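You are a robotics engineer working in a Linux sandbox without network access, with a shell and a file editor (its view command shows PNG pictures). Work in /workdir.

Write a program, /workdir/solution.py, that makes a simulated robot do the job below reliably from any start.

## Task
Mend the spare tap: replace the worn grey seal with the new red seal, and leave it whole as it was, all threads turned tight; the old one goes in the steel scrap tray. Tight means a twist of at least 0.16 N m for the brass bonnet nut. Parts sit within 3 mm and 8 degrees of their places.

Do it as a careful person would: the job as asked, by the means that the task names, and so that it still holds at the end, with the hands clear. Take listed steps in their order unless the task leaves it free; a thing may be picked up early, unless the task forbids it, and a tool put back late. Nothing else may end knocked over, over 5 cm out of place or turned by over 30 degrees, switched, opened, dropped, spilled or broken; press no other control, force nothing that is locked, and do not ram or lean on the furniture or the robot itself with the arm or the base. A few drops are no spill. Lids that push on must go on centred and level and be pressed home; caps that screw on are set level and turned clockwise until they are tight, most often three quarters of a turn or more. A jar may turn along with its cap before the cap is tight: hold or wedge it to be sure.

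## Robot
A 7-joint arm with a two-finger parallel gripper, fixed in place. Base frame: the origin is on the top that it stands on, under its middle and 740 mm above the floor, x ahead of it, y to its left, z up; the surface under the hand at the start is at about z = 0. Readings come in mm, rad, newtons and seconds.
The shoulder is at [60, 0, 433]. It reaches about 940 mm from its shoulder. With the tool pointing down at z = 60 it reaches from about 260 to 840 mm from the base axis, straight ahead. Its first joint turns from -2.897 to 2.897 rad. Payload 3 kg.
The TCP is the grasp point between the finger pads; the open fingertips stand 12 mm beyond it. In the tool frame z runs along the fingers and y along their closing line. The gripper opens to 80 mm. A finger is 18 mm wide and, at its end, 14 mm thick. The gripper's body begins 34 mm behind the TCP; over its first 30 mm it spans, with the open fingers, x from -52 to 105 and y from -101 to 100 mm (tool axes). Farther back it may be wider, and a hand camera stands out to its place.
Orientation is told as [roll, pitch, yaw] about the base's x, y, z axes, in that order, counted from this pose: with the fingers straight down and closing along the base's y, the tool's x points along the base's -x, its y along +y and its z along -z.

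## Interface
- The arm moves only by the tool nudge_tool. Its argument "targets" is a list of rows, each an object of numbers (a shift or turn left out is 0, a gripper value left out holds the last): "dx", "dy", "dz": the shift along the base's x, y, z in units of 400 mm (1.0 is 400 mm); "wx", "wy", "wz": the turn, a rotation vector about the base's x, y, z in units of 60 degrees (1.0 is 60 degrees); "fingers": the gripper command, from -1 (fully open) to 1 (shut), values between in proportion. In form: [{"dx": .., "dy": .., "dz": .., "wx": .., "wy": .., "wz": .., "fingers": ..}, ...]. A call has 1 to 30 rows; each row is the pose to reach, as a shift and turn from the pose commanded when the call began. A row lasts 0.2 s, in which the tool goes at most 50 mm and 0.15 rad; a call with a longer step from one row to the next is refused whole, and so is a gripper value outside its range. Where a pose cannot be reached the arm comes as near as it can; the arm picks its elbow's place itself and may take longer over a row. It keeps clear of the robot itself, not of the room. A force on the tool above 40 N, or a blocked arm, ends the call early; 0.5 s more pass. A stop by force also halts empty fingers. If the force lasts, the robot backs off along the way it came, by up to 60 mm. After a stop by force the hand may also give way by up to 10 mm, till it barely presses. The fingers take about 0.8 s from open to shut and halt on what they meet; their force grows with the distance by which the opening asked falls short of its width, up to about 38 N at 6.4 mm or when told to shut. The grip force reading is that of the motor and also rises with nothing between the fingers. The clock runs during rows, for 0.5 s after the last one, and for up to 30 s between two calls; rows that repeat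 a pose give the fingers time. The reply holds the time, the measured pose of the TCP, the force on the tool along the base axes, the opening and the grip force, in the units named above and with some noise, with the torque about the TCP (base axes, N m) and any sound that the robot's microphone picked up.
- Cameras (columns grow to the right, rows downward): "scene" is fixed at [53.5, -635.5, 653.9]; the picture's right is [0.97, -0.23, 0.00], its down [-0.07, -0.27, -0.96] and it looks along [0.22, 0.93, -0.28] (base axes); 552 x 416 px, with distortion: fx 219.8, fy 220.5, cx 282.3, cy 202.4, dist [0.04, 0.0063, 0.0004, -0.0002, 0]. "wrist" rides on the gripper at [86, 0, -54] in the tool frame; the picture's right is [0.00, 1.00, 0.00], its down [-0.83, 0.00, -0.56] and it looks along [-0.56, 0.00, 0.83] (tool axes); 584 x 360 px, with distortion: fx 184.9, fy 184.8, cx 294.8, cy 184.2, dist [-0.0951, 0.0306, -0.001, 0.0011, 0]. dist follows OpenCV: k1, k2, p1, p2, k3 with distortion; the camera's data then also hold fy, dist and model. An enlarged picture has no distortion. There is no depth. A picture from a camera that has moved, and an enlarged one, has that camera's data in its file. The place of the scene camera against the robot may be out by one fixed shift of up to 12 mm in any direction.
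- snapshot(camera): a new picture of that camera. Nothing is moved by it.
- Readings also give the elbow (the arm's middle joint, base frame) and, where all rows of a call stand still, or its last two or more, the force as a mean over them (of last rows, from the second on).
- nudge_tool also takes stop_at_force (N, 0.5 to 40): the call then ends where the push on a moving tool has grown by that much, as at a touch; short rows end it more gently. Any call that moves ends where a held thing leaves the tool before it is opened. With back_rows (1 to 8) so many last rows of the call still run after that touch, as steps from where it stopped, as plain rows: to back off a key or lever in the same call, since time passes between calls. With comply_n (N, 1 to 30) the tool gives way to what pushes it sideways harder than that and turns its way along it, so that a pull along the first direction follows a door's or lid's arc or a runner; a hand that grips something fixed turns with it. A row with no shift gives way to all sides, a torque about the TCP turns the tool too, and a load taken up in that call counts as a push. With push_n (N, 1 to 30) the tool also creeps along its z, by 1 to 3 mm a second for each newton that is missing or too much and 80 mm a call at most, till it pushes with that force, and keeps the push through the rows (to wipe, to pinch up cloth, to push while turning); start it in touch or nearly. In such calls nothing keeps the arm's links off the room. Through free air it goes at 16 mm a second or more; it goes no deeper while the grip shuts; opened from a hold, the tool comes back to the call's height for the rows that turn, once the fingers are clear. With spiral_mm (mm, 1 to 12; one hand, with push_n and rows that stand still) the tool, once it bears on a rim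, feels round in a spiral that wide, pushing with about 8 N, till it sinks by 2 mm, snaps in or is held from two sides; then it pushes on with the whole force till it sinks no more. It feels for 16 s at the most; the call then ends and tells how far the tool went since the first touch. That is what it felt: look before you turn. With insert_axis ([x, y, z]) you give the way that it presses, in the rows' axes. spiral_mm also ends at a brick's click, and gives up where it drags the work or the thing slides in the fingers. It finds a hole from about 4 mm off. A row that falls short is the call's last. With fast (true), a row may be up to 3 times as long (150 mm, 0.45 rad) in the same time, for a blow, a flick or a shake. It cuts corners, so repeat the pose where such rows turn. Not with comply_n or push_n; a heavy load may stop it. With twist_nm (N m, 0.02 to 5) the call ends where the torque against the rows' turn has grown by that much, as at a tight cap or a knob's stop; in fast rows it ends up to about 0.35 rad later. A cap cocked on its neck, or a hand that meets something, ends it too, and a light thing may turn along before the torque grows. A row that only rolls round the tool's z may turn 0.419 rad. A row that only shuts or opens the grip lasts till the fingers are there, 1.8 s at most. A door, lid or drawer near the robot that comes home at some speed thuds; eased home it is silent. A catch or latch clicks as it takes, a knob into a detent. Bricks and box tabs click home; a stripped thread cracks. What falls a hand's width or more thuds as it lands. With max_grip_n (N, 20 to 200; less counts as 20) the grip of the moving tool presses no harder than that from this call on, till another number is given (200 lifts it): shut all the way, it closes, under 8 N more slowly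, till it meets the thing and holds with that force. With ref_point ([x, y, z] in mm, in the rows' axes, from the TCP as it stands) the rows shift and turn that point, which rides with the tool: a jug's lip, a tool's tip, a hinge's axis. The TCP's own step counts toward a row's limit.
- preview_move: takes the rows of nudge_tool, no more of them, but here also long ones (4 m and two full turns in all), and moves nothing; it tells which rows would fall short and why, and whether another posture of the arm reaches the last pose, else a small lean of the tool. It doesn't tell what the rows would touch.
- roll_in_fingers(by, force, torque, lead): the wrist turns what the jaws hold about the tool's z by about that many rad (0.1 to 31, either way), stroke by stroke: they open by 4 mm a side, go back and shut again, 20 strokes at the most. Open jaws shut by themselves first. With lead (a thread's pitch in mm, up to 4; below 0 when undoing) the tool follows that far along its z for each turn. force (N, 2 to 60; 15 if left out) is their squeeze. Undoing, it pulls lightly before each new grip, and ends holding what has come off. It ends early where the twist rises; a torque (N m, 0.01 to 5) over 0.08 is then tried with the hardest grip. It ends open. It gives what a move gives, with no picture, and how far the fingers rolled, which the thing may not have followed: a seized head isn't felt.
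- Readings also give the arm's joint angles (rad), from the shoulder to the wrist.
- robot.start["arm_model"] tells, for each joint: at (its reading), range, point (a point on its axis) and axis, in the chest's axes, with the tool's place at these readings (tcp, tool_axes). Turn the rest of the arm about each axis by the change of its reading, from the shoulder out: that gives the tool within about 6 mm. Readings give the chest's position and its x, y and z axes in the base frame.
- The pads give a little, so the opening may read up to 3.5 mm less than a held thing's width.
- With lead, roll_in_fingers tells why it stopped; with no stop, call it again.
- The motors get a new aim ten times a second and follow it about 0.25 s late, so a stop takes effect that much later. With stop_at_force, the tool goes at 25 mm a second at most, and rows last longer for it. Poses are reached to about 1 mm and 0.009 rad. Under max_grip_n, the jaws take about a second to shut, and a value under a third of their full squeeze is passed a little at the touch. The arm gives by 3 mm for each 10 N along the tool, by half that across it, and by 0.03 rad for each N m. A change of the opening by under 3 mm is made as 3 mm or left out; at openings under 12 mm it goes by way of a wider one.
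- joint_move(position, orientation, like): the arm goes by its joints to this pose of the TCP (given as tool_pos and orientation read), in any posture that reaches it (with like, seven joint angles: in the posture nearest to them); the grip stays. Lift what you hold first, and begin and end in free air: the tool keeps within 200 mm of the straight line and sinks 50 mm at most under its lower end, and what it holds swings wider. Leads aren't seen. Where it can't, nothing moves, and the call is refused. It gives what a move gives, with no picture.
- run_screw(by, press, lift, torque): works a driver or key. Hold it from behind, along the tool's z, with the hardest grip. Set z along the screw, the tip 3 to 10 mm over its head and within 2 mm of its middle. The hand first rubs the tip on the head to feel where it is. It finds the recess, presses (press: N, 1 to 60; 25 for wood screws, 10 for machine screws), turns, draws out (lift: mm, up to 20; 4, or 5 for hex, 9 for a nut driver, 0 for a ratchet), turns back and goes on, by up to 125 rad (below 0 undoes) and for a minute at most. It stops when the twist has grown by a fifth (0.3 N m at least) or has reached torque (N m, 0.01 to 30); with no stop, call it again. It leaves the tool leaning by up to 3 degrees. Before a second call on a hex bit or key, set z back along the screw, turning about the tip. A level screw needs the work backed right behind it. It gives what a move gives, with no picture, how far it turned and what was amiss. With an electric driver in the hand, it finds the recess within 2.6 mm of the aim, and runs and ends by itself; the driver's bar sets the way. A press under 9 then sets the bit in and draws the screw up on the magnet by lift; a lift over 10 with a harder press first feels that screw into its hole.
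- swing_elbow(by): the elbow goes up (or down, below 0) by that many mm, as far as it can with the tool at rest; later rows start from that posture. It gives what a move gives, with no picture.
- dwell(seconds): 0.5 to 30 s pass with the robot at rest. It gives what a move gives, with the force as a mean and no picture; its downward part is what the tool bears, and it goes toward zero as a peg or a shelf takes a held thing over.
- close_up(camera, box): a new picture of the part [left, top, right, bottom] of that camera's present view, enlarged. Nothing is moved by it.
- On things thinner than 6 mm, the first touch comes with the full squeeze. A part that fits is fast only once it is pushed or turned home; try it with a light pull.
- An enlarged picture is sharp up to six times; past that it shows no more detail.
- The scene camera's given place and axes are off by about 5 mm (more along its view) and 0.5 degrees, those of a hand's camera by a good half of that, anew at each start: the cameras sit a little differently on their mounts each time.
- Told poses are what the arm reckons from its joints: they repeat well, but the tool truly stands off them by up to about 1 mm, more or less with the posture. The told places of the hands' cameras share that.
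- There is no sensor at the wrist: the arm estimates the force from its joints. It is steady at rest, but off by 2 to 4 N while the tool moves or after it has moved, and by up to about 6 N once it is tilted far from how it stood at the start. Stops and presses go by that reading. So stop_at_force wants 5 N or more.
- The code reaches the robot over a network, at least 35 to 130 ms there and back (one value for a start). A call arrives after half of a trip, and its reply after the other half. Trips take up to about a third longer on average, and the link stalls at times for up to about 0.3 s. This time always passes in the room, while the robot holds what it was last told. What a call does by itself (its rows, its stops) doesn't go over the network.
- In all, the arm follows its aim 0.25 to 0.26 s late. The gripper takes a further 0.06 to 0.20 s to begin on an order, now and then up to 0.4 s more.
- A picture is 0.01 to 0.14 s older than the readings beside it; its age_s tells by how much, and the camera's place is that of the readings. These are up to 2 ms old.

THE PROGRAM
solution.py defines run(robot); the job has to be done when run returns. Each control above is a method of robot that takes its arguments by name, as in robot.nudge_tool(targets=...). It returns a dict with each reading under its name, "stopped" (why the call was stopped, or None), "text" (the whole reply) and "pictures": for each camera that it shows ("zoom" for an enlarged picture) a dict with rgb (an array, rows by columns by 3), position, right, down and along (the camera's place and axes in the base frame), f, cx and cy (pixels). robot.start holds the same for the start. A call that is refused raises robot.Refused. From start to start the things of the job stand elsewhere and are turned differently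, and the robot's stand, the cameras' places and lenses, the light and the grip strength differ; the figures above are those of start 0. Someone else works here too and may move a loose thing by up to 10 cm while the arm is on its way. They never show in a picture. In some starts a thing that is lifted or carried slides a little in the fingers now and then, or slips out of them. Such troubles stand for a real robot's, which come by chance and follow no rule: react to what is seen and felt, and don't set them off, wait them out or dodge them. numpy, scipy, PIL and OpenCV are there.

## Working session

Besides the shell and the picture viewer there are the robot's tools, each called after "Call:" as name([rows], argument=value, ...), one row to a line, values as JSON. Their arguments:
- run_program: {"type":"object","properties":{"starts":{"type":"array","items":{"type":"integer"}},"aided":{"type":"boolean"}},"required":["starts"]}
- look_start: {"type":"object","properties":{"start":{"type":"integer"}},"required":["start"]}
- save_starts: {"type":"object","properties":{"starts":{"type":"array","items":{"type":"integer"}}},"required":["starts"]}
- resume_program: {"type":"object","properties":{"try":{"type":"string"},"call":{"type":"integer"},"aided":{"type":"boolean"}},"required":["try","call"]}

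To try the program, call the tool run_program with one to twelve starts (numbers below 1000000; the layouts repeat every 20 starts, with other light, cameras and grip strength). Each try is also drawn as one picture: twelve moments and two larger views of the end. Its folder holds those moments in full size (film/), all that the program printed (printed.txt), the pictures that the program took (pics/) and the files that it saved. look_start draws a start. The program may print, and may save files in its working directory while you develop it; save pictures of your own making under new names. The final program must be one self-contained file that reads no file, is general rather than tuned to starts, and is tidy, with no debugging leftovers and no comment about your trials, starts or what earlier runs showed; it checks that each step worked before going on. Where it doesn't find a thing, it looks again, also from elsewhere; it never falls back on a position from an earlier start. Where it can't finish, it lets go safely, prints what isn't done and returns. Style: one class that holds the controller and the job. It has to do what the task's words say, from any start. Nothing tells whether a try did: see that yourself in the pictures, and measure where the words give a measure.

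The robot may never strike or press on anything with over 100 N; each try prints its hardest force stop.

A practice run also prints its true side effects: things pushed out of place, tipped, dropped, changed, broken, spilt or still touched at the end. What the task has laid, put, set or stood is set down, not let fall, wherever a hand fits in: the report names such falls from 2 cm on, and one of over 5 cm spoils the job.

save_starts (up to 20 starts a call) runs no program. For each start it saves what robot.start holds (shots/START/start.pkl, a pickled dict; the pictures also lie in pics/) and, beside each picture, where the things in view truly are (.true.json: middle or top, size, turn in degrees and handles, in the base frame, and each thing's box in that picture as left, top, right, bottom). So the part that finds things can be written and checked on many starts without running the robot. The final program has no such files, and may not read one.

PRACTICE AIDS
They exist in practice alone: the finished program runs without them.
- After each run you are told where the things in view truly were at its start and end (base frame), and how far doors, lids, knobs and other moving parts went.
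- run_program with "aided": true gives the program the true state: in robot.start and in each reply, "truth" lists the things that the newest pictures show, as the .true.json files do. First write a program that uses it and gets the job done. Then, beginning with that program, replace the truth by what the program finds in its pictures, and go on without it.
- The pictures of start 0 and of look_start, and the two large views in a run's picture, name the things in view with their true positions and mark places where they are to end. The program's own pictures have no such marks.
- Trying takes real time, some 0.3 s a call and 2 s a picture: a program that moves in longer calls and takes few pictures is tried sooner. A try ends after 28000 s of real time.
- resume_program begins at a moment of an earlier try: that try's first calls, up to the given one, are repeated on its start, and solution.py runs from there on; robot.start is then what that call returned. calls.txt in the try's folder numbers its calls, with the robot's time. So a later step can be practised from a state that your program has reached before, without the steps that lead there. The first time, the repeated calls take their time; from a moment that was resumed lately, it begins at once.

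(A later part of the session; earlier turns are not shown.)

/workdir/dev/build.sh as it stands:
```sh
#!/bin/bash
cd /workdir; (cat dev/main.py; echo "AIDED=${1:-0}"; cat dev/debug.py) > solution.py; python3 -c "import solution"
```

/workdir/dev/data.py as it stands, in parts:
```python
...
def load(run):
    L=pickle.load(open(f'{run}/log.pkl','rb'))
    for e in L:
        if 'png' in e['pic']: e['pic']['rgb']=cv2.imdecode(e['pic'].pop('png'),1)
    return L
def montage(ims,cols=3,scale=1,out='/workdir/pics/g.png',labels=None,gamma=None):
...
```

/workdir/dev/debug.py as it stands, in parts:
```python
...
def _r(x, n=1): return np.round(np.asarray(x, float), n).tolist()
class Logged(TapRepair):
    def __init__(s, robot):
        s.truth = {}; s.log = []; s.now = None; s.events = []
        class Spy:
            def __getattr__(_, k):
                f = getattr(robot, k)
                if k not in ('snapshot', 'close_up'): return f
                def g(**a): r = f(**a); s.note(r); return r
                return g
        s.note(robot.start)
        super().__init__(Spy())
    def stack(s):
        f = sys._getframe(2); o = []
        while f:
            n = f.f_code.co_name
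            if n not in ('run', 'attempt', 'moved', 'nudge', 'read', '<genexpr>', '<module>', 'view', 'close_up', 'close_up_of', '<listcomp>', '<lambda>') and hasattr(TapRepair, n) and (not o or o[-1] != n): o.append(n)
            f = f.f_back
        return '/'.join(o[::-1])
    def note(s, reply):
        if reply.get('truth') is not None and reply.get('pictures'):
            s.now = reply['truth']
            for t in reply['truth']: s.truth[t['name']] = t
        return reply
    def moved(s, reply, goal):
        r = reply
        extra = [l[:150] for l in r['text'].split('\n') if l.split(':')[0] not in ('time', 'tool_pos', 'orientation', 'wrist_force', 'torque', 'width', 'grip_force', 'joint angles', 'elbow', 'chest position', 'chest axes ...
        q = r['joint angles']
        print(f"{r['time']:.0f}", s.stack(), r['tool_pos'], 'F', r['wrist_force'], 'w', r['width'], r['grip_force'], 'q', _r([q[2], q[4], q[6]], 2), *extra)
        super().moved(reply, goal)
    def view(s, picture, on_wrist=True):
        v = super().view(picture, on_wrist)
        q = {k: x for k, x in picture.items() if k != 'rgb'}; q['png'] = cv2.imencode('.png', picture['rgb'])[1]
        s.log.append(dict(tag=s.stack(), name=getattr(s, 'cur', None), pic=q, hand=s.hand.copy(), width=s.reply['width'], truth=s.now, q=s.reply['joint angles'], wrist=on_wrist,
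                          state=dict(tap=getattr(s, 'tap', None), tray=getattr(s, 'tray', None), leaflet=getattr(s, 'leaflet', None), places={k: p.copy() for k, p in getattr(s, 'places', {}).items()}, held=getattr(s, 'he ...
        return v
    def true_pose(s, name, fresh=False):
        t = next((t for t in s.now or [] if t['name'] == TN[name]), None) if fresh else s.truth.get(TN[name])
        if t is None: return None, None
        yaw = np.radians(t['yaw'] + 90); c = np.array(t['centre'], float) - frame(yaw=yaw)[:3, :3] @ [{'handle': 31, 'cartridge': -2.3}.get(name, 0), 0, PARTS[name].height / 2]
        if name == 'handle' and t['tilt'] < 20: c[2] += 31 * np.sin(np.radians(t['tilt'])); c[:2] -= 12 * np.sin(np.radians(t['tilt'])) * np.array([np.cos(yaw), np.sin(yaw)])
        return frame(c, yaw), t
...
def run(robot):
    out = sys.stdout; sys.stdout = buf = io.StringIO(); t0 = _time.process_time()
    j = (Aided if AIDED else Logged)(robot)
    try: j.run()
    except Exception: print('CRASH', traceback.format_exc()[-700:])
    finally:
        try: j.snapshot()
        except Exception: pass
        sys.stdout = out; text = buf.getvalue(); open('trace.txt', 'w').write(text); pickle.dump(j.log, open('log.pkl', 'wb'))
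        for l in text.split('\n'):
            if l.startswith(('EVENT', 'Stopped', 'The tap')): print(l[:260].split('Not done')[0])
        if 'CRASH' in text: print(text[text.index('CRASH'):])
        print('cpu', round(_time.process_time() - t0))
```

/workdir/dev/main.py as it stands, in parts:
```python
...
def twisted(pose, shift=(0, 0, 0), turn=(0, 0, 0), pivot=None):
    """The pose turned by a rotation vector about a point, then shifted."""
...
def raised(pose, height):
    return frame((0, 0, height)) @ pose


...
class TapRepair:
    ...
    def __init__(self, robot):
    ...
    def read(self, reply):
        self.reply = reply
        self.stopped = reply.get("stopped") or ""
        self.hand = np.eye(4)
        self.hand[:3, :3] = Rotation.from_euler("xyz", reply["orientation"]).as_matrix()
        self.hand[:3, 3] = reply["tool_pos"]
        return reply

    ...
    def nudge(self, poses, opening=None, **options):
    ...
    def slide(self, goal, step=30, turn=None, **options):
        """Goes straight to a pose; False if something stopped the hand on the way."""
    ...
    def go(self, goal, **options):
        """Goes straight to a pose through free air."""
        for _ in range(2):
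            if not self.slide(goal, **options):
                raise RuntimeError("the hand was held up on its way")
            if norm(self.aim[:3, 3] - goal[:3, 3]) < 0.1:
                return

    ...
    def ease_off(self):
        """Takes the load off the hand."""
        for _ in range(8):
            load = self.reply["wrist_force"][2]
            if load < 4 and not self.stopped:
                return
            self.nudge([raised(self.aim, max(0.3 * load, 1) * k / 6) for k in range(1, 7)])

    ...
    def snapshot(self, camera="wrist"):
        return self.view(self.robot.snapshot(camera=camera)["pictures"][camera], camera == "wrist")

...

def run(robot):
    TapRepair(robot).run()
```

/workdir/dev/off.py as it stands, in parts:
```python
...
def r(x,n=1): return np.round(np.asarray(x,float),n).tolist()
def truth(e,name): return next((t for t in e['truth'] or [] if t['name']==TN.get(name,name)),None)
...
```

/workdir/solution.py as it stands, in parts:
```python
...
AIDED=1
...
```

Call:
run_program(starts=[107,108,109,110,111,112], aided=true)

```text
start 107: the program ran to its end; ended at 600 s after 294 calls; force stops 0; side effects: tr lever is still touched; picture: runs/022_start107/film.png
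truly, at the start (base frame, mm): new red seal middle [332.0, -209.0, 5.0], turned 132.0 degrees; black tap handle middle [428.0, -321.0, 163.0], turned -115.0 degrees; black shroud middle [400.0, -307.0, 109.0], turned -115.0 degrees; scrap top [189.0, -291.0, 4.0], turned 127.0 degrees; leaflet middle [637.0, -71.0, 133.0], turned -48.0 degrees
truly, at the end (base frame, mm): blue tap cartridge middle [398.0, -306.0, 134.0], turned -114.0 degrees; black tap handle middle [429.0, -320.0, 178.0], turned -114.0 degrees; black shroud middle [400.0, -307.0, 109.0], turned -115.0 degrees; worn grey seal middle [189.0, -291.0, 9.0], turned -115.0 degrees; scrap top [189.0, -291.0, 4.0], turned 127.0 degrees; steel scrap tray middle [189.0, -291.0, 11.0], turned 127.0 degrees; leaflet middle [637.0, -71.0, 133.0], turned -48.0 degrees
Stopped: the handle does not go on. 
cpu 4

start 108: the program ran to its end; ended at 213 s after 195 calls; force stops 0; side effects: none; picture: runs/022_start108/film.png
truly, at the start (base frame, mm): new red seal middle [30.0, -485.0, 5.0], turned -39.0 degrees; black tap handle middle [176.0, -580.0, 163.0], turned -160.0 degrees; black shroud middle [165.0, -550.0, 109.0], turned -160.0 degrees; scrap top [86.0, -352.0, 4.0], turned -177.0 degrees; leaflet middle [393.0, -530.0, 133.0], turned -74.0 degrees
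truly, at the end (base frame, mm): new red seal middle [30.0, -485.0, 5.0], turned -39.0 degrees; blue tap cartridge middle [164.0, -548.0, 134.0], turned -160.0 degrees; black tap handle middle [41.0, -705.0, 12.0], turned -175.0 degrees; brass bonnet nut middle [165.0, -550.0, 110.0], turned -160.0 degrees; black shroud middle [165.0, -550.0, 110.0], turned -174.0 degrees; leaflet middle [393.0, -530.0, 133.0], turned -74.0 degrees; steel scrap tray middle [86.0, -352.0, 11.0], turned -177.0 degrees
EVENT 50  handle 'not where it was') hand [48.0, -674.0, 61.0] w 57.3 <- take_off/park/measure
EVENT found handle [41.0, -705.0, 12.0] yaw -175.0 tilt 0 was [48.0, -675.0, 1.0] -177
EVENT 70  shroud 'the shroud slipped') hand [164.0, -551.0, 214.0] w 26.6 <- take_off/pick/go/slide
EVENT found shroud [165.0, -550.0, 110.0] yaw -166.0 tilt 0 was [164.0, -551.0, 144.0] -160
EVENT 98  shroud 'not where it was') hand [61.0, -588.0, 118.0] w 74.5 <- take_off/park/measure
EVENT found shroud [58.0, -579.0, 232.0] yaw -80.0 tilt 1 was [61.0, -588.0, 0.0] -80
EVENT misfit take_off/pick/reach_for nut None
EVENT 110  nut 'the fingers met something over the nut') hand [164.0, -552.0, 177.0] w 65.2 <- take_off/pick/reach_for
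EVENT found nut [165.0, -550.0, 110.0] yaw -160.0 tilt 0 was [165.0, -550.0, 79.0] -160
EVENT misfit take_off/pick/reach_for nut None
EVENT 121  nut 'the fingers met something over the nut') hand [163.0, -552.0, 172.0] w 65.2 <- take_off/pick/reach_for
EVENT found nut [165.0, -550.0, 110.0] yaw -160.0 tilt 0 was [165.0, -550.0, 79.0] -160
EVENT misfit take_off/pick/reach_for nut None
EVENT 158  nut 'not in hand') hand [165.0, -551.0, 234.0] w 52.9 <- take_off/pick/look_in_hand
EVENT found nut [165.0, -550.0, 110.0] yaw -160.0 tilt 0 was [165.0, -550.0, 178.0] -160
EVENT misfit take_off/pick/reach_for nut None
EVENT 175  nut 'not in hand') hand [164.0, -550.0, 235.0] w 52.9 <- take_off/pick/look_in_hand
EVENT found nut [165.0, -550.0, 110.0] yaw -160.0 tilt 0 was [165.0, -550.0, 179.0] -160
EVENT misfit take_off/pick/reach_for nut None
EVENT 192  nut 'not in hand') hand [164.0, -551.0, 234.0] w 52.9 <- take_off/pick/look_in_hand
EVENT found nut [165.0, -550.0, 110.0] yaw -160.0 tilt 0 was [165.0, -550.0, 178.0] -160
EVENT misfit take_off/pick/reach_for nut None
EVENT 209  nut 'not in hand') hand [165.0, -551.0, 235.0] w 52.9 <- take_off/pick/look_in_hand
EVENT found nut [165.0, -550.0, 110.0] yaw -160.0 tilt 0 was [165.0, -550.0, 178.0] -160
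Stopped: the nut could not be handled. 
cpu 3

start 109: the program ran to its end; ended at 592 s after 296 calls; force stops 0; side effects: tr lever is still touched; picture: runs/022_start109/film.png
truly, at the start (base frame, mm): new red seal middle [352.0, -221.0, 5.0], turned 173.0 degrees; black tap handle middle [499.0, -250.0, 163.0], turned -115.0 degrees; black shroud middle [470.0, -237.0, 109.0], turned -115.0 degrees; scrap top [402.0, -92.0, 4.0], turned -30.0 degrees; steel scrap tray middle [402.0, -92.0, 11.0], turned -30.0 degrees
truly, at the end (base frame, mm): blue tap cartridge middle [468.0, -236.0, 134.0], turned -114.0 degrees; black tap handle middle [500.0, -250.0, 179.0], turned -115.0 degrees; black shroud middle [470.0, -237.0, 109.0], turned -115.0 degrees; worn grey seal middle [403.0, -92.0, 9.0], turned -23.0 degrees; scrap top [402.0, -92.0, 4.0], turned -30.0 degrees; steel scrap tray middle [402.0, -92.0, 11.0], turned -30.0 degrees; leaflet middle [599.0, -19.0, 133.0], turned -50.0 degrees
Stopped: the handle does not go on. 
cpu 4

start 110: the program ran to its end; ended at 595 s after 289 calls; force stops 0; side effects: tr lever is still touched; picture: runs/022_start110/film.png
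truly, at the start (base frame, mm): new red seal middle [212.0, -372.0, 5.0], turned 148.0 degrees; black tap handle middle [126.0, -430.0, 163.0], turned -160.0 degrees; black shroud middle [115.0, -400.0, 109.0], turned -160.0 degrees; scrap top [80.0, -261.0, 4.0], turned -19.0 degrees
truly, at the end (base frame, mm): blue tap cartridge middle [114.0, -398.0, 134.0], turned -160.0 degrees; black tap handle middle [126.0, -430.0, 178.0], turned -159.0 degrees; black shroud middle [115.0, -400.0, 109.0], turned -160.0 degrees; worn grey seal middle [80.0, -261.0, 9.0], turned -143.0 degrees; scrap top [80.0, -261.0, 4.0], turned -19.0 degrees; steel scrap tray middle [80.0, -261.0, 11.0], turned -19.0 degrees; leaflet middle [413.0, -203.0, 133.0], turned -78.0 degrees
Stopped: the handle does not go on. 
cpu 5

start 111: the program ran to its end; ended at 196 s after 172 calls; force stops 1, the hardest at 40 N; side effects: none; picture: runs/022_start111/film.png
truly, at the start (base frame, mm): new red seal middle [322.0, 545.0, 5.0], turned 133.0 degrees; black tap handle middle [280.0, 385.0, 163.0], turned 155.0 degrees; black shroud middle [293.0, 414.0, 109.0], turned 155.0 degrees; scrap top [470.0, 605.0, 4.0], turned -135.0 degrees
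truly, at the end (base frame, mm): new red seal middle [322.0, 545.0, 5.0], turned 133.0 degrees; blue tap cartridge middle [294.0, 415.0, 134.0], turned 155.0 degrees; black tap handle middle [132.0, 487.0, 12.0], turned 139.0 degrees; brass bonnet nut middle [293.0, 414.0, 110.0], turned 156.0 degrees; black shroud middle [293.0, 413.0, 110.0], turned 149.0 degrees; scrap top [470.0, 605.0, 4.0], turned -135.0 degrees; steel scrap tray middle [470.0, 605.0, 11.0], turned -135.0 degrees; leaflet middle [617.0, 328.0, 133.0], turned -144.0 degrees
EVENT 78  shroud 'not where it was') hand [107.0, 377.0, 118.0] w 74.9 <- take_off/park/measure
EVENT found shroud [116.0, 372.0, 231.0] yaw 155.0 tilt 0 was [107.0, 377.0, 1.0] -205
EVENT misfit take_off/pick/reach_for nut None
EVENT 92  nut 'the fingers met something over the nut') hand [294.0, 414.0, 181.0] w 65.5 <- take_off/pick/reach_for
EVENT found nut [293.0, 414.0, 110.0] yaw 156.0 tilt 0 was [293.0, 414.0, 79.0] -204
EVENT misfit take_off/pick/reach_for nut None
EVENT 128  nut 'not in hand') hand [293.0, 414.0, 234.0] w 53.0 <- take_off/pick/look_in_hand
EVENT found nut [293.0, 414.0, 110.0] yaw 156.0 tilt 0 was [294.0, 414.0, 178.0] -25
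EVENT misfit take_off/pick/reach_for nut None
EVENT 144  nut 'not in hand') hand [294.0, 413.0, 234.0] w 53.0 <- take_off/pick/look_in_hand
EVENT found nut [293.0, 414.0, 110.0] yaw 156.0 tilt 0 was [293.0, 414.0, 178.0] -204
EVENT misfit take_off/pick/reach_for nut None
EVENT 160  nut 'not in hand') hand [293.0, 413.0, 233.0] w 53.0 <- take_off/pick/look_in_hand
EVENT found nut [293.0, 414.0, 110.0] yaw 156.0 tilt 0 was [292.0, 414.0, 178.0] -204
EVENT misfit take_off/pick/reach_for nut None
EVENT 176  nut 'not in hand') hand [293.0, 413.0, 234.0] w 53.0 <- take_off/pick/look_in_hand
EVENT found nut [293.0, 414.0, 110.0] yaw 156.0 tilt 0 was [292.0, 414.0, 178.0] -204
EVENT misfit take_off/pick/reach_for nut None
EVENT 192  nut 'not in hand') hand [294.0, 413.0, 234.0] w 53.0 <- take_off/pick/look_in_hand
EVENT found nut [293.0, 414.0, 110.0] yaw 156.0 tilt 0 was [293.0, 414.0, 179.0] -204
Stopped: the nut could not be handled. 
cpu 3

start 112: the program ran to its end; ended at 314 s after 166 calls; force stops 0; side effects: none; picture: runs/022_start112/film.png
truly, at the start (base frame, mm): new red seal middle [594.0, 205.0, 5.0], turned 140.0 degrees; black tap handle middle [492.0, 102.0, 163.0], turned 155.0 degrees; black shroud middle [506.0, 131.0, 109.0], turned 155.0 degrees; scrap top [682.0, 322.0, 4.0], turned -135.0 degrees
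truly, at the end (base frame, mm): new red seal middle [562.0, 295.0, 5.0], turned 147.0 degrees; blue tap cartridge middle [380.0, 348.0, 33.0], turned -119.0 degrees; black tap handle middle [421.0, 216.0, 12.0], turned -119.0 degrees; brass bonnet nut middle [375.0, 124.0, 31.0], turned 88.0 degrees; black shroud middle [498.0, 320.0, 41.0], turned 156.0 degrees; worn grey seal middle [682.0, 323.0, 9.0], turned 155.0 degrees; scrap top [682.0, 322.0, 4.0], turned -135.0 degrees; steel scrap tray middle [682.0, 322.0, 11.0], turned -135.0 degrees; leaflet middle [799.0, -1.0, 133.0], turned -138.0 degrees
EVENT 64  shroud 'the shroud slipped') hand [505.0, 130.0, 218.0] w 3.2 <- take_off/pick/go/slide
EVENT found shroud [506.0, 131.0, 110.0] yaw 156.0 tilt 0 was [506.0, 130.0, 147.0] -205
EVENT misfit scrap/pick/reach_for old seal None
EVENT slide 297 scrap old seal [-1.1, 1.2, -1.6] tilt 0 dyaw 0.0
EVENT 309  new seal 'not where it was') hand [594.0, 205.0, 45.0] w 36.0 <- put_on/pick/reach_for/measure
EVENT found new seal [562.0, 295.0, 5.0] yaw 147.0 tilt 0 was [594.0, 205.0, 0.0] -220
Stopped: there is no room for the hand at the new seal. 
cpu 3
```

```bash
cd /workdir && for r in 108 111 112; do echo "--- $r"; awk '/===== take_off shroud/{f=1} /===== take_off nut/{f=0} f' runs/022_start$r/trace.txt | cut -c1-190 | head -32; done; echo; tail -14 runs/022_start107/trace.txt | cut -c1-200
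```

```text
--- 108
===== take_off shroud
57 take_off/pick/reach_for/travel/jump [112.6, -615.5, 259.5] F [-2.1, -0.6, 2.0] w 57.3 0.0 q [-0.0, -0.0, -0.11]
59 take_off/pick/reach_for/travel/jump [164.8, -550.8, 259.6] F [-2.0, 0.2, 2.1] w 57.3 0.0 q [0.04, -0.02, -0.15]
60 take_off/pick/reach_for/travel/go/slide [164.2, -550.8, 211.0] F [-1.3, -0.2, 1.9] w 74.2 0.0 q [0.02, -0.02, -0.15]
   fit shroud match 1.00 at [164.8, -550.4, 67.1] rel [0.2, 0.7, -143.9] rot [-0.0, -0.1] | err [0.4, -0.3, -0.8] yaw -0.2 truetilt 0
60 take_off/pick/reach_for/go/slide [164.0, -550.7, 211.2] F [-1.4, -0.1, 1.7] w 74.2 0.1 q [0.02, -0.02, -0.15]
64 take_off/pick/reach_for/slide [164.2, -550.5, 137.0] F [0.2, 0.3, 2.1] w 74.2 0.0 q [0.01, -0.01, -0.15]
66 take_off/pick/close_on/fingers [165.1, -550.3, 137.3] F [0.6, 0.5, 1.8] w 52.9 31.2 q [0.01, -0.01, -0.15]
68 take_off/pick/slide [164.4, -550.6, 156.9] F [-0.1, -0.3, 1.3] w 52.9 31.1 q [0.01, -0.01, -0.15] heard: pop
70 take_off/pick/go/slide [164.3, -550.6, 214.5] F [-0.6, 0.9, 0.0] w 26.6 0.1 q [0.01, -0.0, -0.16] stopped in row 5: the held thing left the tool; the commanded pose is now the measured on
the shroud slipped; looking for it
EVENT 70  shroud 'the shroud slipped') hand [164.0, -551.0, 214.0] w 26.6 <- take_off/pick/go/slide
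71 recover/fingers [164.3, -550.4, 214.3] F [-0.6, 0.7, 0.2] w 74.5 0.0 q [0.01, -0.0, -0.16]
72 recover/rise/go/slide [164.5, -550.2, 253.9] F [0.4, 0.1, 0.5] w 74.5 0.0 q [0.0, 0.0, -0.16]
73 recover/travel/go/slide [164.8, -550.2, 259.9] F [-0.1, -0.1, 0.4] w 74.5 0.0 q [-0.0, 0.0, -0.16]
74 recover/travel/jump [163.6, -551.2, 259.8] F [0.3, 0.2, 0.3] w 74.5 0.1 q [-0.0, 0.0, -0.16]
EVENT found shroud [165.0, -550.0, 110.0] yaw -166.0 tilt 0 was [164.0, -551.0, 144.0] -160
75 take_off/pick/reach_for/travel/jump [164.8, -550.0, 259.7] F [-0.4, -0.2, 0.5] w 74.5 0.0 q [-0.0, 0.0, -0.16]
76 take_off/pick/reach_for/travel/go/slide [164.9, -551.0, 212.8] F [-0.4, 1.4, 1.2] w 74.5 0.0 q [-0.01, 0.01, -0.17]
   fit shroud match 1.00 at [165.0, -550.0, 68.8] rel [-1.2, 0.3, -144.0] rot [-5.9, 0.1] | err [-0.0, -0.0, -0.2] yaw 0.0 truetilt 0
76 take_off/pick/reach_for/go/slide [164.7, -551.0, 213.0] F [-0.4, 1.5, 1.1] w 74.5 0.0 q [-0.01, 0.01, -0.17]
80 take_off/pick/reach_for/slide [163.9, -550.7, 138.9] F [0.0, 1.6, 1.1] w 74.5 0.1 q [-0.01, 0.02, -0.18]
82 take_off/pick/close_on/fingers [163.8, -550.7, 139.1] F [0.2, 1.6, 0.9] w 52.5 30.6 q [-0.01, 0.02, -0.18]
84 take_off/pick/slide [164.0, -550.8, 158.9] F [0.6, 1.4, -0.6] w 52.5 30.8 q [-0.02, 0.02, -0.18]
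86 take_off/pick/go/slide [164.8, -550.3, 248.5] F [1.0, -0.4, -0.6] w 52.5 30.5 q [-0.04, 0.02, -0.17]
   fit shroud match 0.97 at [164.9, -549.0, 178.2] rel [-1.5, 0.5, -70.3] rot [-5.9, 0.1] | err [-1.0, 0.2, 0.2] yaw 0.0 truetilt 1
89 take_off/park/travel/jump [61.6, -589.4, 248.0] F [0.3, 0.0, 0.7] w 52.5 30.9 q [-0.02, 0.01, -1.84]
91 take_off/park/travel/go/slide [61.8, -589.1, 84.3] F [-0.6, -0.6, 0.6] w 52.5 31.1 q [-0.01, 0.02, -1.86]
   fit shroud match 0.99 at [60.6, -589.1, 14.0] rel [-1.2, 0.5, -70.3] rot [-5.9, 0.1] | err [-0.4, 0.0, 0.0] yaw -0.2 truetilt 1
93 take_off/park/lower/slide [61.7, -589.4, 73.1] F [-0.4, -1.2, 2.0] w 52.5 31.0 q [-0.01, 0.02, -1.86]
95 take_off/park/lower/slide [61.8, -589.6, 70.8] F [0.5, -0.7, 2.8] w 52.5 31.0 q [-0.01, 0.02, -1.86] stopped in row 9: the force on the tool changed by as much as was asked; the commanded
96 take_off/park/release/fingers [61.8, -589.6, 70.6] F [0.4, -1.1, 1.7] w 74.5 0.1 q [-0.01, 0.02, -1.86]
--- 111
===== take_off shroud
52 take_off/pick/reach_for/travel/go/slide [152.8, 509.1, 211.4] F [0.2, 0.6, 0.1] w 58.1 0.2 q [0.06, -0.03, -2.56]
54 take_off/pick/reach_for/travel/jump [229.7, 467.3, 211.1] F [0.1, 1.1, 0.1] w 58.1 0.0 q [0.03, -0.02, -1.32]
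57 take_off/pick/reach_for/travel/jump [293.5, 413.6, 211.3] F [-0.2, 0.8, 0.3] w 58.1 0.0 q [0.01, 0.0, -0.07]
58 take_off/pick/reach_for/travel/go/slide [293.6, 413.6, 211.3] F [-0.4, 0.7, 0.0] w 74.9 0.0 q [0.01, -0.0, -0.07]
   fit shroud match 1.00 at [293.5, 413.5, 67.6] rel [0.6, 0.0, -143.7] rot [-179.8, 0.3] | err [-0.2, -0.7, -0.3] yaw -0.2 truetilt 0
59 take_off/pick/reach_for/go/slide [293.6, 413.7, 211.3] F [-0.4, 0.8, -0.1] w 74.9 0.0 q [0.01, -0.0, -0.07]
62 take_off/pick/reach_for/slide [293.6, 413.7, 137.3] F [1.8, -0.7, 1.0] w 74.9 0.1 q [0.01, -0.01, -0.06]
64 take_off/pick/close_on/fingers [293.9, 413.9, 137.7] F [1.8, -0.2, 0.3] w 52.6 36.7 q [0.01, -0.01, -0.06]
66 take_off/pick/slide [293.6, 412.9, 157.2] F [0.5, 1.1, -1.7] w 52.6 37.0 q [0.02, -0.01, -0.06] heard: pop
68 take_off/pick/go/slide [293.5, 413.4, 248.8] F [0.6, 0.6, -0.6] w 52.6 36.7 q [0.03, -0.01, -0.06]
   fit shroud match 1.00 at [293.2, 412.2, 178.7] rel [-1.1, -0.1, -70.1] rot [-179.8, -0.2] | err [-0.6, -0.5, -0.2] yaw -0.2 truetilt 0
70 take_off/park/travel/jump [193.7, 406.6, 248.6] F [0.6, 1.9, -0.1] w 52.6 37.1 q [0.14, 0.0, 0.12]
71 take_off/park/travel/jump [107.4, 378.3, 248.9] F [0.4, 0.9, -0.6] w 52.6 36.5 q [0.05, 0.02, 0.3]
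73 take_off/park/travel/go/slide [107.3, 378.1, 84.1] F [-0.4, 1.0, -1.2] w 52.6 36.8 q [-0.0, -0.09, 0.39]
   fit shroud match 1.00 at [106.9, 377.0, 14.0] rel [-1.1, -0.1, -70.1] rot [-179.8, -0.2] | err [-1.0, -0.3, 0.1] yaw -0.2 truetilt 0
74 take_off/park/lower/slide [107.6, 378.5, 72.9] F [0.3, 1.9, -0.3] w 52.6 36.6 q [-0.0, -0.09, 0.39]
76 take_off/park/lower/slide [107.6, 378.0, 70.7] F [-0.1, 1.8, -0.4] w 52.6 37.0 q [-0.01, -0.09, 0.39] stops so far: 1, the hardest at 40 N stopped in row 5: the force on the tool passed i
77 take_off/park/release/fingers [107.6, 378.0, 70.6] F [-0.1, 1.8, -0.2] w 74.9 0.0 q [-0.01, -0.09, 0.39] stops so far: 1, the hardest at 40 N
78 take_off/park/release/go/slide [107.4, 377.3, 118.3] F [0.6, 0.5, 0.6] w 74.9 0.0 q [0.02, -0.09, 0.38] stops so far: 1, the hardest at 40 N
   fit shroud match 0.01 at [107.3, 374.4, 0.6] rel [-2.3, -1.1, -117.7] rot [-179.8, 0.2] | err [-1.9, 9.8, -47.3] yaw -0.2 truetilt 0
not where it was; looking for it
EVENT 78  shroud 'not where it was') hand [107.0, 377.0, 118.0] w 74.9 <- take_off/park/measure
79 recover/fingers [107.4, 377.5, 118.1] F [0.7, 0.4, 0.5] w 74.9 0.1 q [0.02, -0.09, 0.38] stops so far: 1, the hardest at 40 N
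80 recover/rise/go/slide [107.2, 377.1, 158.5] F [0.2, 1.8, -0.3] w 74.9 0.0 q [0.06, -0.06, 0.36] stops so far: 1, the hardest at 40 N
82 recover/travel/go/slide [106.9, 377.4, 259.9] F [-0.1, 2.1, -0.9] w 74.9 0.1 q [0.11, 0.04, 0.29] stops so far: 1, the hardest at 40 N
83 recover/travel/jump [107.0, 377.4, 259.8] F [0.0, 1.4, -0.3] w 74.9 0.1 q [0.04, 0.01, 0.31] stops so far: 1, the hardest at 40 N
EVENT found shroud [116.0, 372.0, 231.0] yaw 155.0 tilt 0 was [107.0, 377.0, 1.0] -205
--- 112
===== take_off shroud
50 take_off/pick/reach_for/travel/go/slide [394.6, 231.2, 211.3] F [0.2, 1.2, 0.1] w 57.4 0.0 q [0.06, 0.0, 0.61]
52 take_off/pick/reach_for/travel/jump [505.5, 129.7, 211.3] F [1.3, 2.9, -1.6] w 57.4 0.1 q [0.04, -0.02, -0.84]
54 take_off/pick/reach_for/travel/go/slide [505.4, 129.7, 211.1] F [1.2, 2.9, -1.7] w 74.4 0.0 q [0.04, -0.02, -0.84]
   fit shroud match 0.73 at [505.6, 130.0, 67.5] rel [0.7, -0.2, -143.6] rot [-179.9, 0.1] | err [-1.0, -0.0, -0.5] yaw 0.4 truetilt 0
54 take_off/pick/reach_for/go/slide [505.4, 129.7, 211.1] F [1.1, 2.8, -1.7] w 74.4 0.0 q [0.04, -0.02, -0.84]
58 take_off/pick/reach_for/slide [505.6, 130.2, 137.8] F [-0.5, 2.3, -0.5] w 74.4 0.1 q [-0.0, 0.0, -0.86]
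60 take_off/pick/close_on/fingers [505.3, 130.3, 137.9] F [-1.0, 1.9, -0.7] w 53.0 39.0 q [-0.0, 0.0, -0.86]
63 take_off/pick/slide [505.7, 130.2, 157.1] F [0.6, 2.7, -1.8] w 53.0 39.2 q [-0.0, 0.0, -0.86] heard: pop
64 take_off/pick/go/slide [505.0, 129.8, 217.9] F [-0.6, 2.1, -0.9] w 3.2 0.1 q [0.0, -0.0, -0.86] stopped in row 5: the held thing left the tool; the commanded pose is now the measured one
the shroud slipped; looking for it
EVENT 64  shroud 'the shroud slipped') hand [505.0, 130.0, 218.0] w 3.2 <- take_off/pick/go/slide
65 recover/fingers [505.1, 129.7, 217.9] F [-0.5, 1.8, -0.6] w 74.4 0.0 q [0.0, -0.0, -0.86]
66 recover/rise/go/slide [504.9, 129.6, 257.5] F [0.6, 2.9, -1.2] w 74.4 0.0 q [0.0, -0.0, -0.86]
68 recover/travel/go/slide [505.0, 129.6, 260.1] F [-0.3, 2.5, -1.7] w 74.4 0.1 q [0.0, -0.0, -0.86]
68 recover/travel/jump [505.0, 129.6, 259.9] F [-0.3, 2.5, -1.8] w 74.4 0.1 q [0.0, -0.0, -0.86]
EVENT found shroud [506.0, 131.0, 110.0] yaw 156.0 tilt 0 was [506.0, 130.0, 147.0] -205
69 take_off/pick/reach_for/travel/jump [505.9, 129.8, 259.9] F [0.1, 2.4, -1.5] w 74.4 0.1 q [0.0, -0.0, -0.86]
70 take_off/pick/reach_for/travel/go/slide [505.5, 129.7, 213.4] F [0.4, 2.5, 0.1] w 74.4 0.1 q [0.01, -0.0, -0.85]
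   fit shroud match 0.98 at [506.0, 131.0, 67.7] rel [1.4, 0.4, -145.7] rot [-179.4, 0.0] | err [0.0, 0.0, -1.2] yaw 0.0 truetilt 0
71 take_off/pick/reach_for/go/slide [505.3, 129.9, 212.2] F [0.7, 2.5, 0.1] w 74.4 0.1 q [0.01, -0.0, -0.85]
75 take_off/pick/reach_for/slide [505.7, 129.7, 138.2] F [0.7, 1.7, -1.8] w 74.4 0.1 q [0.01, -0.01, -0.85]
76 take_off/pick/close_on/fingers [505.7, 129.7, 138.2] F [0.6, 1.8, -1.8] w 52.8 39.1 q [0.01, -0.01, -0.85]
79 take_off/pick/slide [505.8, 129.9, 157.9] F [-1.2, 1.9, -0.9] w 52.8 39.3 q [0.01, -0.01, -0.85]
81 take_off/pick/go/slide [506.0, 130.3, 248.8] F [0.5, 2.4, -1.2] w 53.2 38.9 q [0.02, -0.01, -0.85]
   fit shroud match 0.66 at [506.9, 132.4, 178.3] rel [2.3, 0.2, -70.5] rot [-179.4, 0.0] | err [0.8, -0.6, -0.6] yaw 0.0 truetilt 0
   fit shroud match 0.98 at [507.1, 132.7, 177.2] rel [2.6, 0.2, -71.6] rot [-179.4, -0.2] | err [1.1, -0.7, -1.8] yaw -0.0 truetilt 0
83 take_off/park/travel/jump [511.4, 219.9, 248.1] F [-0.6, 1.8, -2.4] w 53.2 38.9 q [0.02, -0.01, -0.68]
84 take_off/park/travel/jump [497.5, 317.8, 248.4] F [-0.4, 1.7, -1.6] w 53.2 38.6 q [-0.0, 0.0, -0.51]
86 take_off/park/travel/go/slide [498.1, 317.5, 84.4] F [0.2, 2.2, -1.0] w 53.2 39.5 q [0.01, -0.02, -0.5]
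   fit shroud match 0.67 at [498.9, 319.8, 14.0] rel [2.3, 0.2, -70.5] rot [-179.4, 0.0] | err [2.0, -0.1, -1.0] yaw -0.1 truetilt 0
   fit shroud match 0.99 at [499.1, 320.1, 12.8] rel [2.7, 0.2, -71.6] rot [-179.4, -0.1] | err [2.4, -0.1, -2.2] yaw -0.1 truetilt 0

587 put_on/pick/reach_for/travel/go/slide [314.2, -431.6, 61.2] F [0.5, 0.2, -0.4] w 57.4 0.1 q [-0.01, 0.02, -1.22]
   fit handle match 0.98 at [314.0, -431.5, 1.1] rel [-0.0, 0.1, -60.1] rot [0.1, -0.1] | err [-0.5, -0.1, 1.0] yaw -0.6 truetilt 0
588 put_on/pick/reach_for/go/slide [313.9, -431.3, 61.4] F [0.1, 0.1, -0.4] w 57.4 0.0 q [-0.01, 0.02, -1.22]
591 put_on/pick/reach_for/slide [314.4, -431.5, 15.7] F [0.7, -0.2, 0.1] w 57.4 0.0 q [-0.0, 0.02, -1.21]
592 put_on/pick/close_on/fingers [314.4, -431.5, 15.7] F [0.6, -0.2, 0.1] w 35.3 28.4 q [-0.0, 0.02, -1.21]
593 put_on/pick/rise/go/slide [313.9, -430.6, 29.0] F [0.1, 0.4, -1.3] w 35.3 27.7 q [-0.0, 0.02, -1.21]
   fit handle match 0.93 at [312.9, -430.8, 14.4] rel [-1.0, -0.1, -14.6] rot [0.6, -0.1] | err [-1.6, -0.2, 0.2] yaw -0.1 truetilt 0
595 put_on/travel/go/slide [313.8, -431.5, 193.5] F [0.0, 0.4, -1.7] w 35.3 28.1 q [-0.01, 0.0, -1.2]
597 put_on/travel/jump [400.0, -307.6, 192.6] F [-0.1, -0.1, -1.5] w 35.3 27.4 q [0.0, 0.01, -0.3]
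   fit handle match 0.74 at [397.5, -307.2, 178.0] rel [-2.5, -0.8, -14.6] rot [2.0, -0.1] | err [-3.0, -1.7, 0.9] yaw 1.5 truetilt 0
   fit handle match 0.85 at [400.8, -308.1, 176.4] rel [0.9, -0.2, -16.2] rot [1.7, -2.4] | err [0.5, -1.1, -0.7] yaw 1.2 truetilt 0
598 put_on/go/slide [400.4, -307.6, 192.9] F [0.2, 0.1, -1.0] w 35.3 27.9 q [0.0, 0.01, -0.3]
600 put_on/lower/slide [400.6, -307.7, 182.1] F [-0.2, 0.0, -0.8] w 35.3 27.8 q [-0.0, 0.01, -0.3] stopped in row 7: the force on the tool changed by as much as was asked; the commanded pose now lies 
Stopped: the handle does not go on. Not done: put on the handle
```

```bash
cd /workdir && cat > dev/t1.py <<'E'
from off import *
ims=[];lab=[]
for run in ('runs/022_start108','runs/022_start111'):
    L=load(run)
    idx=[i for i,e in enumerate(L) if e['name']=='shroud' and e['tag']=='take_off/park/measure'][0]
    for e in L[idx-1:idx+2]:
        ims.append(e['pic']['rgb']); lab.append(e['tag']); print(truth(e,'shroud'), r(e['hand'][:3,3]))
montage(ims,3,0.9,labels=lab,gamma=0.6)
E
./p dev/t1.py; grep -h "park/release/fingers" -B6 runs/0{19,20,21,22}_*/trace.txt | grep -E "lower/slide.* w 5[23]" | awk '{print $(NF>30?0:0)}' | cut -c1-110 | head -30
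```

```text
{'name': 'black shroud', 'centre': [61.0, -589.0, 55.0], 'size': [53.0, 53.0, 83.0], 'yaw': -80.0, 'tilt': 1, 'foot_top_z': [13.0, 96.0]} [61.8, -589.1, 84.3]
{'name': 'black shroud', 'centre': [58.0, -578.0, 90.0], 'size': [53.0, 53.0, 83.0], 'yaw': -80.0, 'tilt': 1, 'foot_top_z': [48.0, 131.0]} [60.7, -588.0, 118.2]
{'name': 'black shroud', 'centre': [58.0, -577.0, 130.0], 'size': [53.0, 53.0, 83.0], 'yaw': -80.0, 'tilt': 1, 'foot_top_z': [88.0, 172.0]} [60.7, -587.5, 158.5]
{'name': 'black shroud', 'centre': [107.0, 378.0, 55.0], 'size': [53.0, 53.0, 83.0], 'yaw': 155.0, 'tilt': 0, 'foot_top_z': [14.0, 96.0]} [107.3, 378.1, 84.1]
{'name': 'black shroud', 'centre': [117.0, 372.0, 89.0], 'size': [53.0, 53.0, 83.0], 'yaw': 155.0, 'tilt': 0, 'foot_top_z': [48.0, 131.0]} [107.4, 377.3, 118.3]
{'name': 'black shroud', 'centre': [117.0, 372.0, 130.0], 'size': [53.0, 53.0, 83.0], 'yaw': 155.0, 'tilt': 0, 'foot_top_z': [88.0, 171.0]} [107.2, 377.1, 158.5]
80 take_off/park/lower/slide [375.6, 268.1, 72.1] F [1.4, 1.8, 0.7] w 52.6 37.3 q [0.0, -0.04, 0.84]
82 take_off/park/lower/slide [375.4, 268.0, 69.8] F [0.3, 0.8, 0.0] w 52.6 36.9 q [-0.0, -0.04, 0.84] stopped 
70 take_off/park/lower/slide [326.4, -438.7, 71.9] F [0.4, 0.0, 2.1] w 53.2 42.2 q [0.01, -0.01, -1.48]
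72 take_off/park/lower/slide [326.3, -438.6, 68.2] F [-0.6, 1.4, 1.9] w 53.2 42.5 q [0.01, -0.02, -1.48] stopp
76 take_off/park/lower/slide [119.2, -613.8, 73.3] F [-1.0, -0.1, 2.3] w 52.8 38.7 q [-0.0, 0.01, -1.76]
78 take_off/park/lower/slide [119.0, -614.0, 69.9] F [0.2, 0.8, 1.8] w 52.8 39.2 q [0.0, 0.01, -1.76] stopped 
73 take_off/park/lower/slide [181.9, -371.2, 73.3] F [1.1, -0.1, -1.0] w 53.2 30.9 q [-0.0, 0.03, 0.24]
75 take_off/park/lower/slide [182.0, -371.0, 68.6] F [1.9, 1.3, 0.9] w 53.2 30.3 q [-0.0, 0.03, 0.24] stopped 
71 take_off/park/lower/slide [294.8, -533.9, 72.5] F [-1.5, 0.1, 0.2] w 53.2 35.2 q [-0.02, 0.04, -0.75]
74 take_off/park/lower/slide [294.7, -534.1, 69.2] F [-1.0, 1.2, 1.3] w 53.2 34.9 q [-0.02, 0.04, -0.75] stopp
81 take_off/park/lower/slide [177.7, 354.8, 73.0] F [-0.3, -0.9, 0.6] w 52.6 32.6 q [-0.0, -0.05, 0.91]
83 take_off/park/lower/slide [177.6, 355.2, 69.2] F [-0.1, 0.2, 1.3] w 52.5 31.8 q [-0.0, -0.05, 0.91] stopped
76 take_off/park/lower/slide [335.7, 267.0, 72.8] F [0.3, 1.3, -0.3] w 52.6 37.4 q [-0.0, -0.07, -2.35]
78 take_off/park/lower/slide [335.4, 266.6, 68.9] F [0.7, 1.6, 2.4] w 52.6 36.9 q [-0.01, -0.07, -2.35] stoppe
78 take_off/park/lower/slide [117.4, -613.1, 72.7] F [0.7, 0.3, 2.0] w 53.1 38.8 q [-0.01, 0.02, -1.77]
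82 take_off/park/lower/slide [117.7, -613.8, 68.8] F [1.5, 0.4, 2.2] w 53.1 38.8 q [-0.01, 0.02, -1.77] stoppe
73 take_off/park/lower/slide [295.9, -534.0, 73.0] F [-0.4, 0.7, 0.4] w 53.2 34.8 q [-0.02, 0.04, -0.75]
76 take_off/park/lower/slide [296.2, -534.6, 68.8] F [-1.8, 0.3, 1.3] w 53.2 34.9 q [-0.02, 0.04, -0.75] stopp
116 take_off/park/lower/slide [326.6, -438.7, 71.6] F [1.0, 0.5, 2.8] w 53.2 42.8 q [-0.01, 0.03, -1.52]
119 take_off/park/lower/slide [326.7, -438.9, 68.7] F [-0.4, 0.4, 1.2] w 53.2 42.7 q [-0.01, 0.03, -1.52] stop
117 take_off/park/lower/slide [294.2, -533.9, 73.2] F [-0.2, 0.2, 0.4] w 52.9 34.9 q [-0.02, 0.04, -0.75]
120 take_off/park/lower/slide [294.3, -534.2, 70.3] F [-0.5, 0.3, 0.9] w 52.9 34.6 q [-0.02, 0.04, -0.75] stop
133 take_off/park/lower/slide [176.3, 355.1, 72.3] F [0.2, -0.8, -0.1] w 53.1 32.1 q [-0.01, -0.06, 0.59]
135 take_off/park/lower/slide [176.3, 354.9, 70.4] F [-0.2, -1.5, 1.3] w 53.1 32.5 q [-0.01, -0.06, 0.59] stop
76 take_off/park/lower/slide [451.3, -449.2, 72.7] F [0.9, 1.3, 0.1] w 53.3 28.6 q [0.01, -0.01, -1.9]
78 take_off/park/lower/slide [451.2, -449.5, 69.5] F [0.7, 2.1, 0.9] w 53.3 27.9 q [0.01, -0.01, -1.9] stopped
93 take_off/park/lower/slide [61.7, -589.4, 73.1] F [-0.4, -1.2, 2.0] w 52.5 31.0 q [-0.01, 0.02, -1.86]
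95 take_off/park/lower/slide [61.8, -589.6, 70.8] F [0.5, -0.7, 2.8] w 52.5 31.0 q [-0.01, 0.02, -1.86] stoppe
71 take_off/park/lower/slide [507.8, -423.1, 72.5] F [-0.8, 0.1, -0.2] w 53.1 45.3 q [-0.01, 0.02, -0.34]
74 take_off/park/lower/slide [508.8, -423.6, 69.6] F [-0.8, -0.8, -0.4] w 53.1 44.6 q [-0.01, 0.02, -0.34] sto
```

View /workdir/pics/g.png

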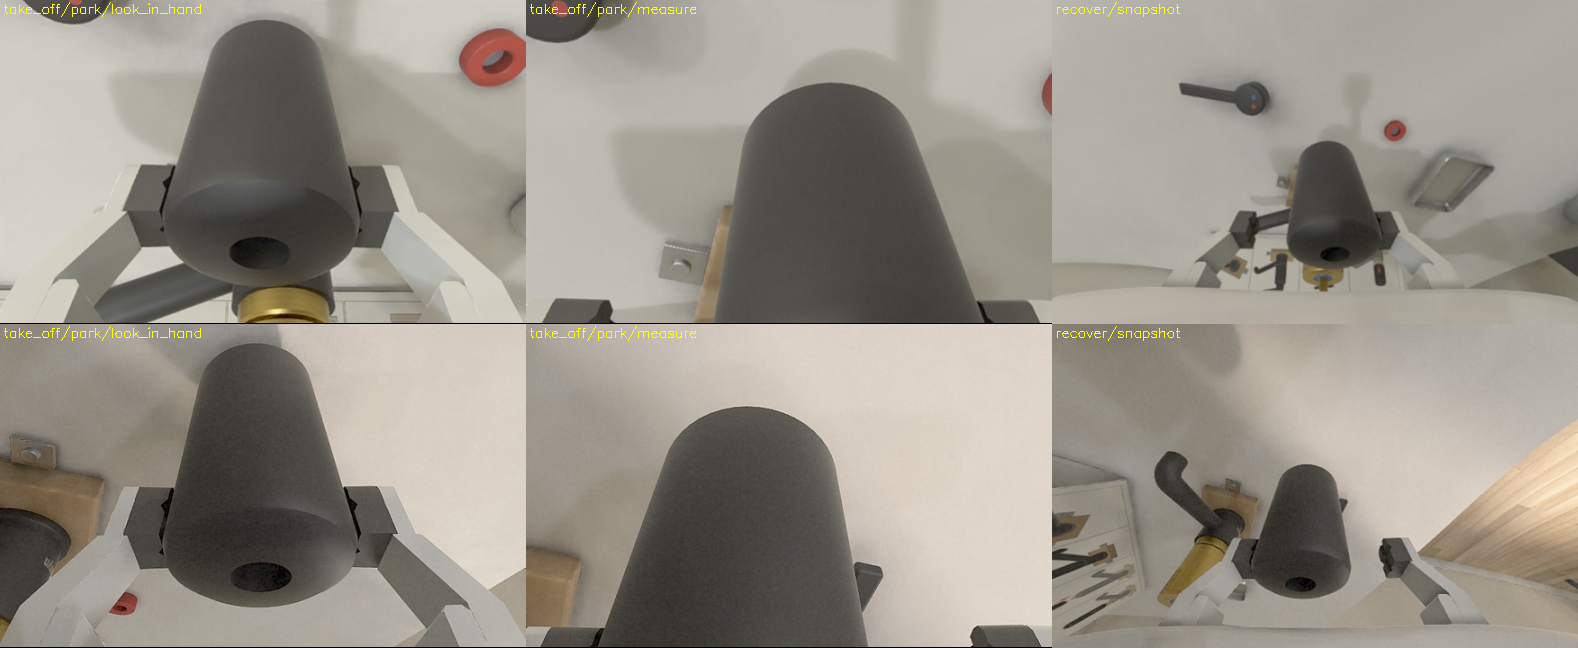

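```bash
cd /workdir && tail -5 runs/022_start107/calls.txt | cut -c1-200; sed -n 58,66p runs/022_start111/calls.txt | cut -c1-160; ls runs/022_start111; grep -n "" runs/022_start111/trace.txt | sed -n '/take_off nut/,+14p' | cut -c1-170
```

```text
290 597.1 s joint_move
291 597.2 s close_up
292 598.1 s nudge_tool
293 600.1 s nudge_tool
294 600.2 s snapshot
58 77.0 s nudge_tool
59 78.3 s nudge_tool
60 78.4 s close_up
61 79.2 s nudge_tool
62 80.3 s nudge_tool
63 80.3 s snapshot
64 80.4 s snapshot
65 81.8 s nudge_tool
66 82.6 s joint_move
calls.txt
film
film.png
log.pkl
pics
printed.txt
solution.py
trace.txt
59:===== take_off nut
60:84 take_off/pick/reach_for/travel/go/slide [107.1, 376.7, 299.6] F [1.2, 1.8, -0.7] w 74.9 0.1 q [0.05, 0.02, 0.3] stops so far: 1, the hardest at 40 N
61:85 take_off/pick/reach_for/travel/jump [194.1, 405.8, 299.7] F [0.3, 1.2, 0.9] w 74.9 0.1 q [-0.05, -0.01, 0.13] stops so far: 1, the hardest at 40 N
62:87 take_off/pick/reach_for/travel/jump [293.3, 413.5, 299.5] F [0.6, 0.4, -0.8] w 74.9 0.0 q [-0.14, -0.0, -0.07] stops so far: 1, the hardest at 40 N
63:89 take_off/pick/reach_for/travel/go/slide [293.7, 413.4, 204.2] F [-1.1, 2.3, -0.3] w 65.5 0.1 q [-0.1, 0.05, -0.11] stops so far: 1, the hardest at 40 N
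64:   fit nut match 0.05 at [293.5, 413.5, 81.2] rel [0.2, 0.2, -123.0] rot [-179.8, 0.1] | err [-0.2, -0.7, 2.6] yaw -1.2 truetilt 0
65:EVENT misfit take_off/pick/reach_for nut None
66:90 take_off/pick/reach_for/go/slide [293.7, 413.4, 204.2] F [-1.0, 2.2, -0.2] w 65.5 0.1 q [-0.1, 0.05, -0.11] stops so far: 1, the hardest at 40 N
67:92 take_off/pick/reach_for/slide [294.2, 413.9, 180.6] F [-0.4, 1.7, 1.6] w 65.5 0.1 q [-0.09, 0.06, -0.12] stops so far: 1, the hardest at 40 N stopped in row 7: the 
68:the fingers met something over the nut; looking for it
69:EVENT 92  nut 'the fingers met something over the nut') hand [294.0, 414.0, 181.0] w 65.5 <- take_off/pick/reach_for
70:92 recover/fingers [294.2, 413.9, 180.7] F [-0.3, 1.6, 0.8] w 65.5 0.0 q [-0.09, 0.06, -0.12] stops so far: 1, the hardest at 40 N
71:93 recover/rise/go/slide [293.7, 413.6, 220.5] F [-0.1, 2.4, -1.3] w 65.9 0.0 q [-0.1, 0.03, -0.09] stops so far: 1, the hardest at 40 N
72:94 recover/travel/go/slide [293.9, 413.5, 259.6] F [0.4, 0.7, -0.9] w 65.9 0.0 q [-0.1, 0.01, -0.08] stops so far: 1, the hardest at 40 N
73:96 recover/travel/jump [293.1, 413.5, 260.1] F [0.7, 1.0, 0.1] w 65.9 0.1 q [-0.1, 0.01, -0.08] stops so far: 1, the hardest at 40 N
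```

```bash
cd /workdir && python3 - <<'E'
s=open('dev/debug.py').read()
a=s.index('    def __init__(s, robot):'); b=s.index('    def stack(s):')
s=s[:a]+'''    def __init__(s, robot):
        s.truth = {}; s.log = []; s.now = None; s.events = []; s.calls = 0; s.states = {}
        class Spy:
            def __getattr__(_, k):
                if k == 'start' and STATE: return {**robot.start, 'pictures': first['pictures']}
                f = getattr(robot, k)
                if k in ('start', 'Refused'): return f
                def g(**a):
                    s.states[s.calls] = pickle.dumps(s.state()); s.calls += 1
                    r = f(**a); s.note(r); return r
                return g
        first = robot.snapshot(camera='wrist') if STATE else robot.start
        s.note(first)
        super().__init__(Spy())
        if STATE: vars(s).update({k: v for k, v in pickle.loads(STATE).items() if v is not None})
    def state(s):
        return {k: (dict((a, b.copy()) for a, b in v.items()) if k == 'places' else v) for k, v in vars(s).items() if k not in ('robot', 'log', 'now', 'events', 'calls', 'states', 'reply', 'hand', 'lens', 'truth', 'stopped', 'cur')}
'''+s[b:]
s=s.replace("state=dict(tap=getattr(s, 'tap', None), tray=getattr(s, 'tray', None), leaflet=getattr(s, 'leaflet', None), places={k: p.copy() for k, p in getattr(s, 'places', {}).items()}, held=getattr(s, 'held', None), grip=getattr(s, 'grip', None), mount=getattr(s, 'mount', None), heading=getattr(s, 'heading', None), keyed_heading=getattr(s, 'keyed_heading', None))))","call=s.calls, state=pickle.loads(pickle.dumps(s.state()))))")
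s=s.replace('''print(f"{r['time']:.0f}", s.stack()''','''print(f"#{s.calls} {r['time']:.0f}", s.stack()''')
s=s.replace("pickle.dump(j.log, open('log.pkl', 'wb'))","pickle.dump(j.log, open('log.pkl', 'wb')); j.states[j.calls] = pickle.dumps(j.state()); pickle.dump(j.states, open('states.pkl', 'wb'))")
s=s.replace("[l[:150] for l in r['text'].split('\\n') if l.split(':')[0] not in (","[l.split('; the commanded')[0][:150] for l in r['text'].split('\\n') if l.split(':')[0] not in ('stops so far', ")
s=s.replace("    j = (Aided if AIDED else Logged)(robot)","    j = (X or (Aided if AIDED else Logged))(robot)")
s=s.replace("def run(robot):","X = None\ndef run(robot):")
open('dev/debug.py','w').write(s)
open('dev/mk.py','w').write('''"""mk.py AIDED [xfile [run call|L<index>]] -> solution.py"""
import sys,pickle,os
a=sys.argv[1:]; state=b''
if len(a)>2:
    run='/workdir/runs/'+a[2]
    if a[3][0]=='L': state=pickle.dumps(pickle.load(open(run+'/log.pkl','rb'))[int(a[3][1:])]['state'])
    else: state=pickle.load(open(run+'/states.pkl','rb'))[int(a[3])]
t=open('/workdir/dev/main.py').read()+f'AIDED={a[0]}\\nSTATE={state!r}\\n'+open('/workdir/dev/debug.py').read()
if len(a)>1 and a[1]!='-': t+=open('/workdir/dev/'+a[1]).read()
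open('/workdir/solution.py','w').write(t); compile(t,'s','exec'); print('built')
''')
E
cat > dev/x2.py <<'E'

class X(Aided):
    def show(s, w):
        s.snapshot(); T, t = s.true_pose('handle', True); print('EVENT', w, _r(s.hand[:3, 3]), s.reply['wrist_force'], t['centre'], t['yaw'], t['tilt'], s.stopped[:40])
    def run(s):
        s.show('start'); top = raised(s.aim, 4)
        for k in range(8):
            s.nudge([raised(s.aim, -0.5 * j) for j in range(1, 5)]); print('EVENT', _r(s.hand[:3, 3]), s.reply['wrist_force'], s.stopped[:40])
            if s.reply['wrist_force'][2] > 28: break
        s.show('pushed'); s.ease_off(); s.slide(top, step=2)
        for d in ([0, 0], [1.5, 0], [-1.5, 0], [0, 1.5], [0, -1.5], [2.5, 0], [0, 2.5]):
            s.go(twisted(top, [*d, 0])); s.slide(raised(s.aim, -6), step=1, stop_at_force=6)
            s.nudge([s.aim] * 3, push_n=20, spiral_mm=4); print('EVENT', d, [l for l in s.reply['text'].split('\n') if 'mm' in l or 'heard' in l][:3], s.reply['time'])
            s.show('spiral'); s.ease_off(); s.slide(raised(s.aim, top[2, 3] - s.aim[2, 3]), step=2)
E
python3 dev/mk.py 1 x2.py 022_start107 L-1
```

```text
built
```

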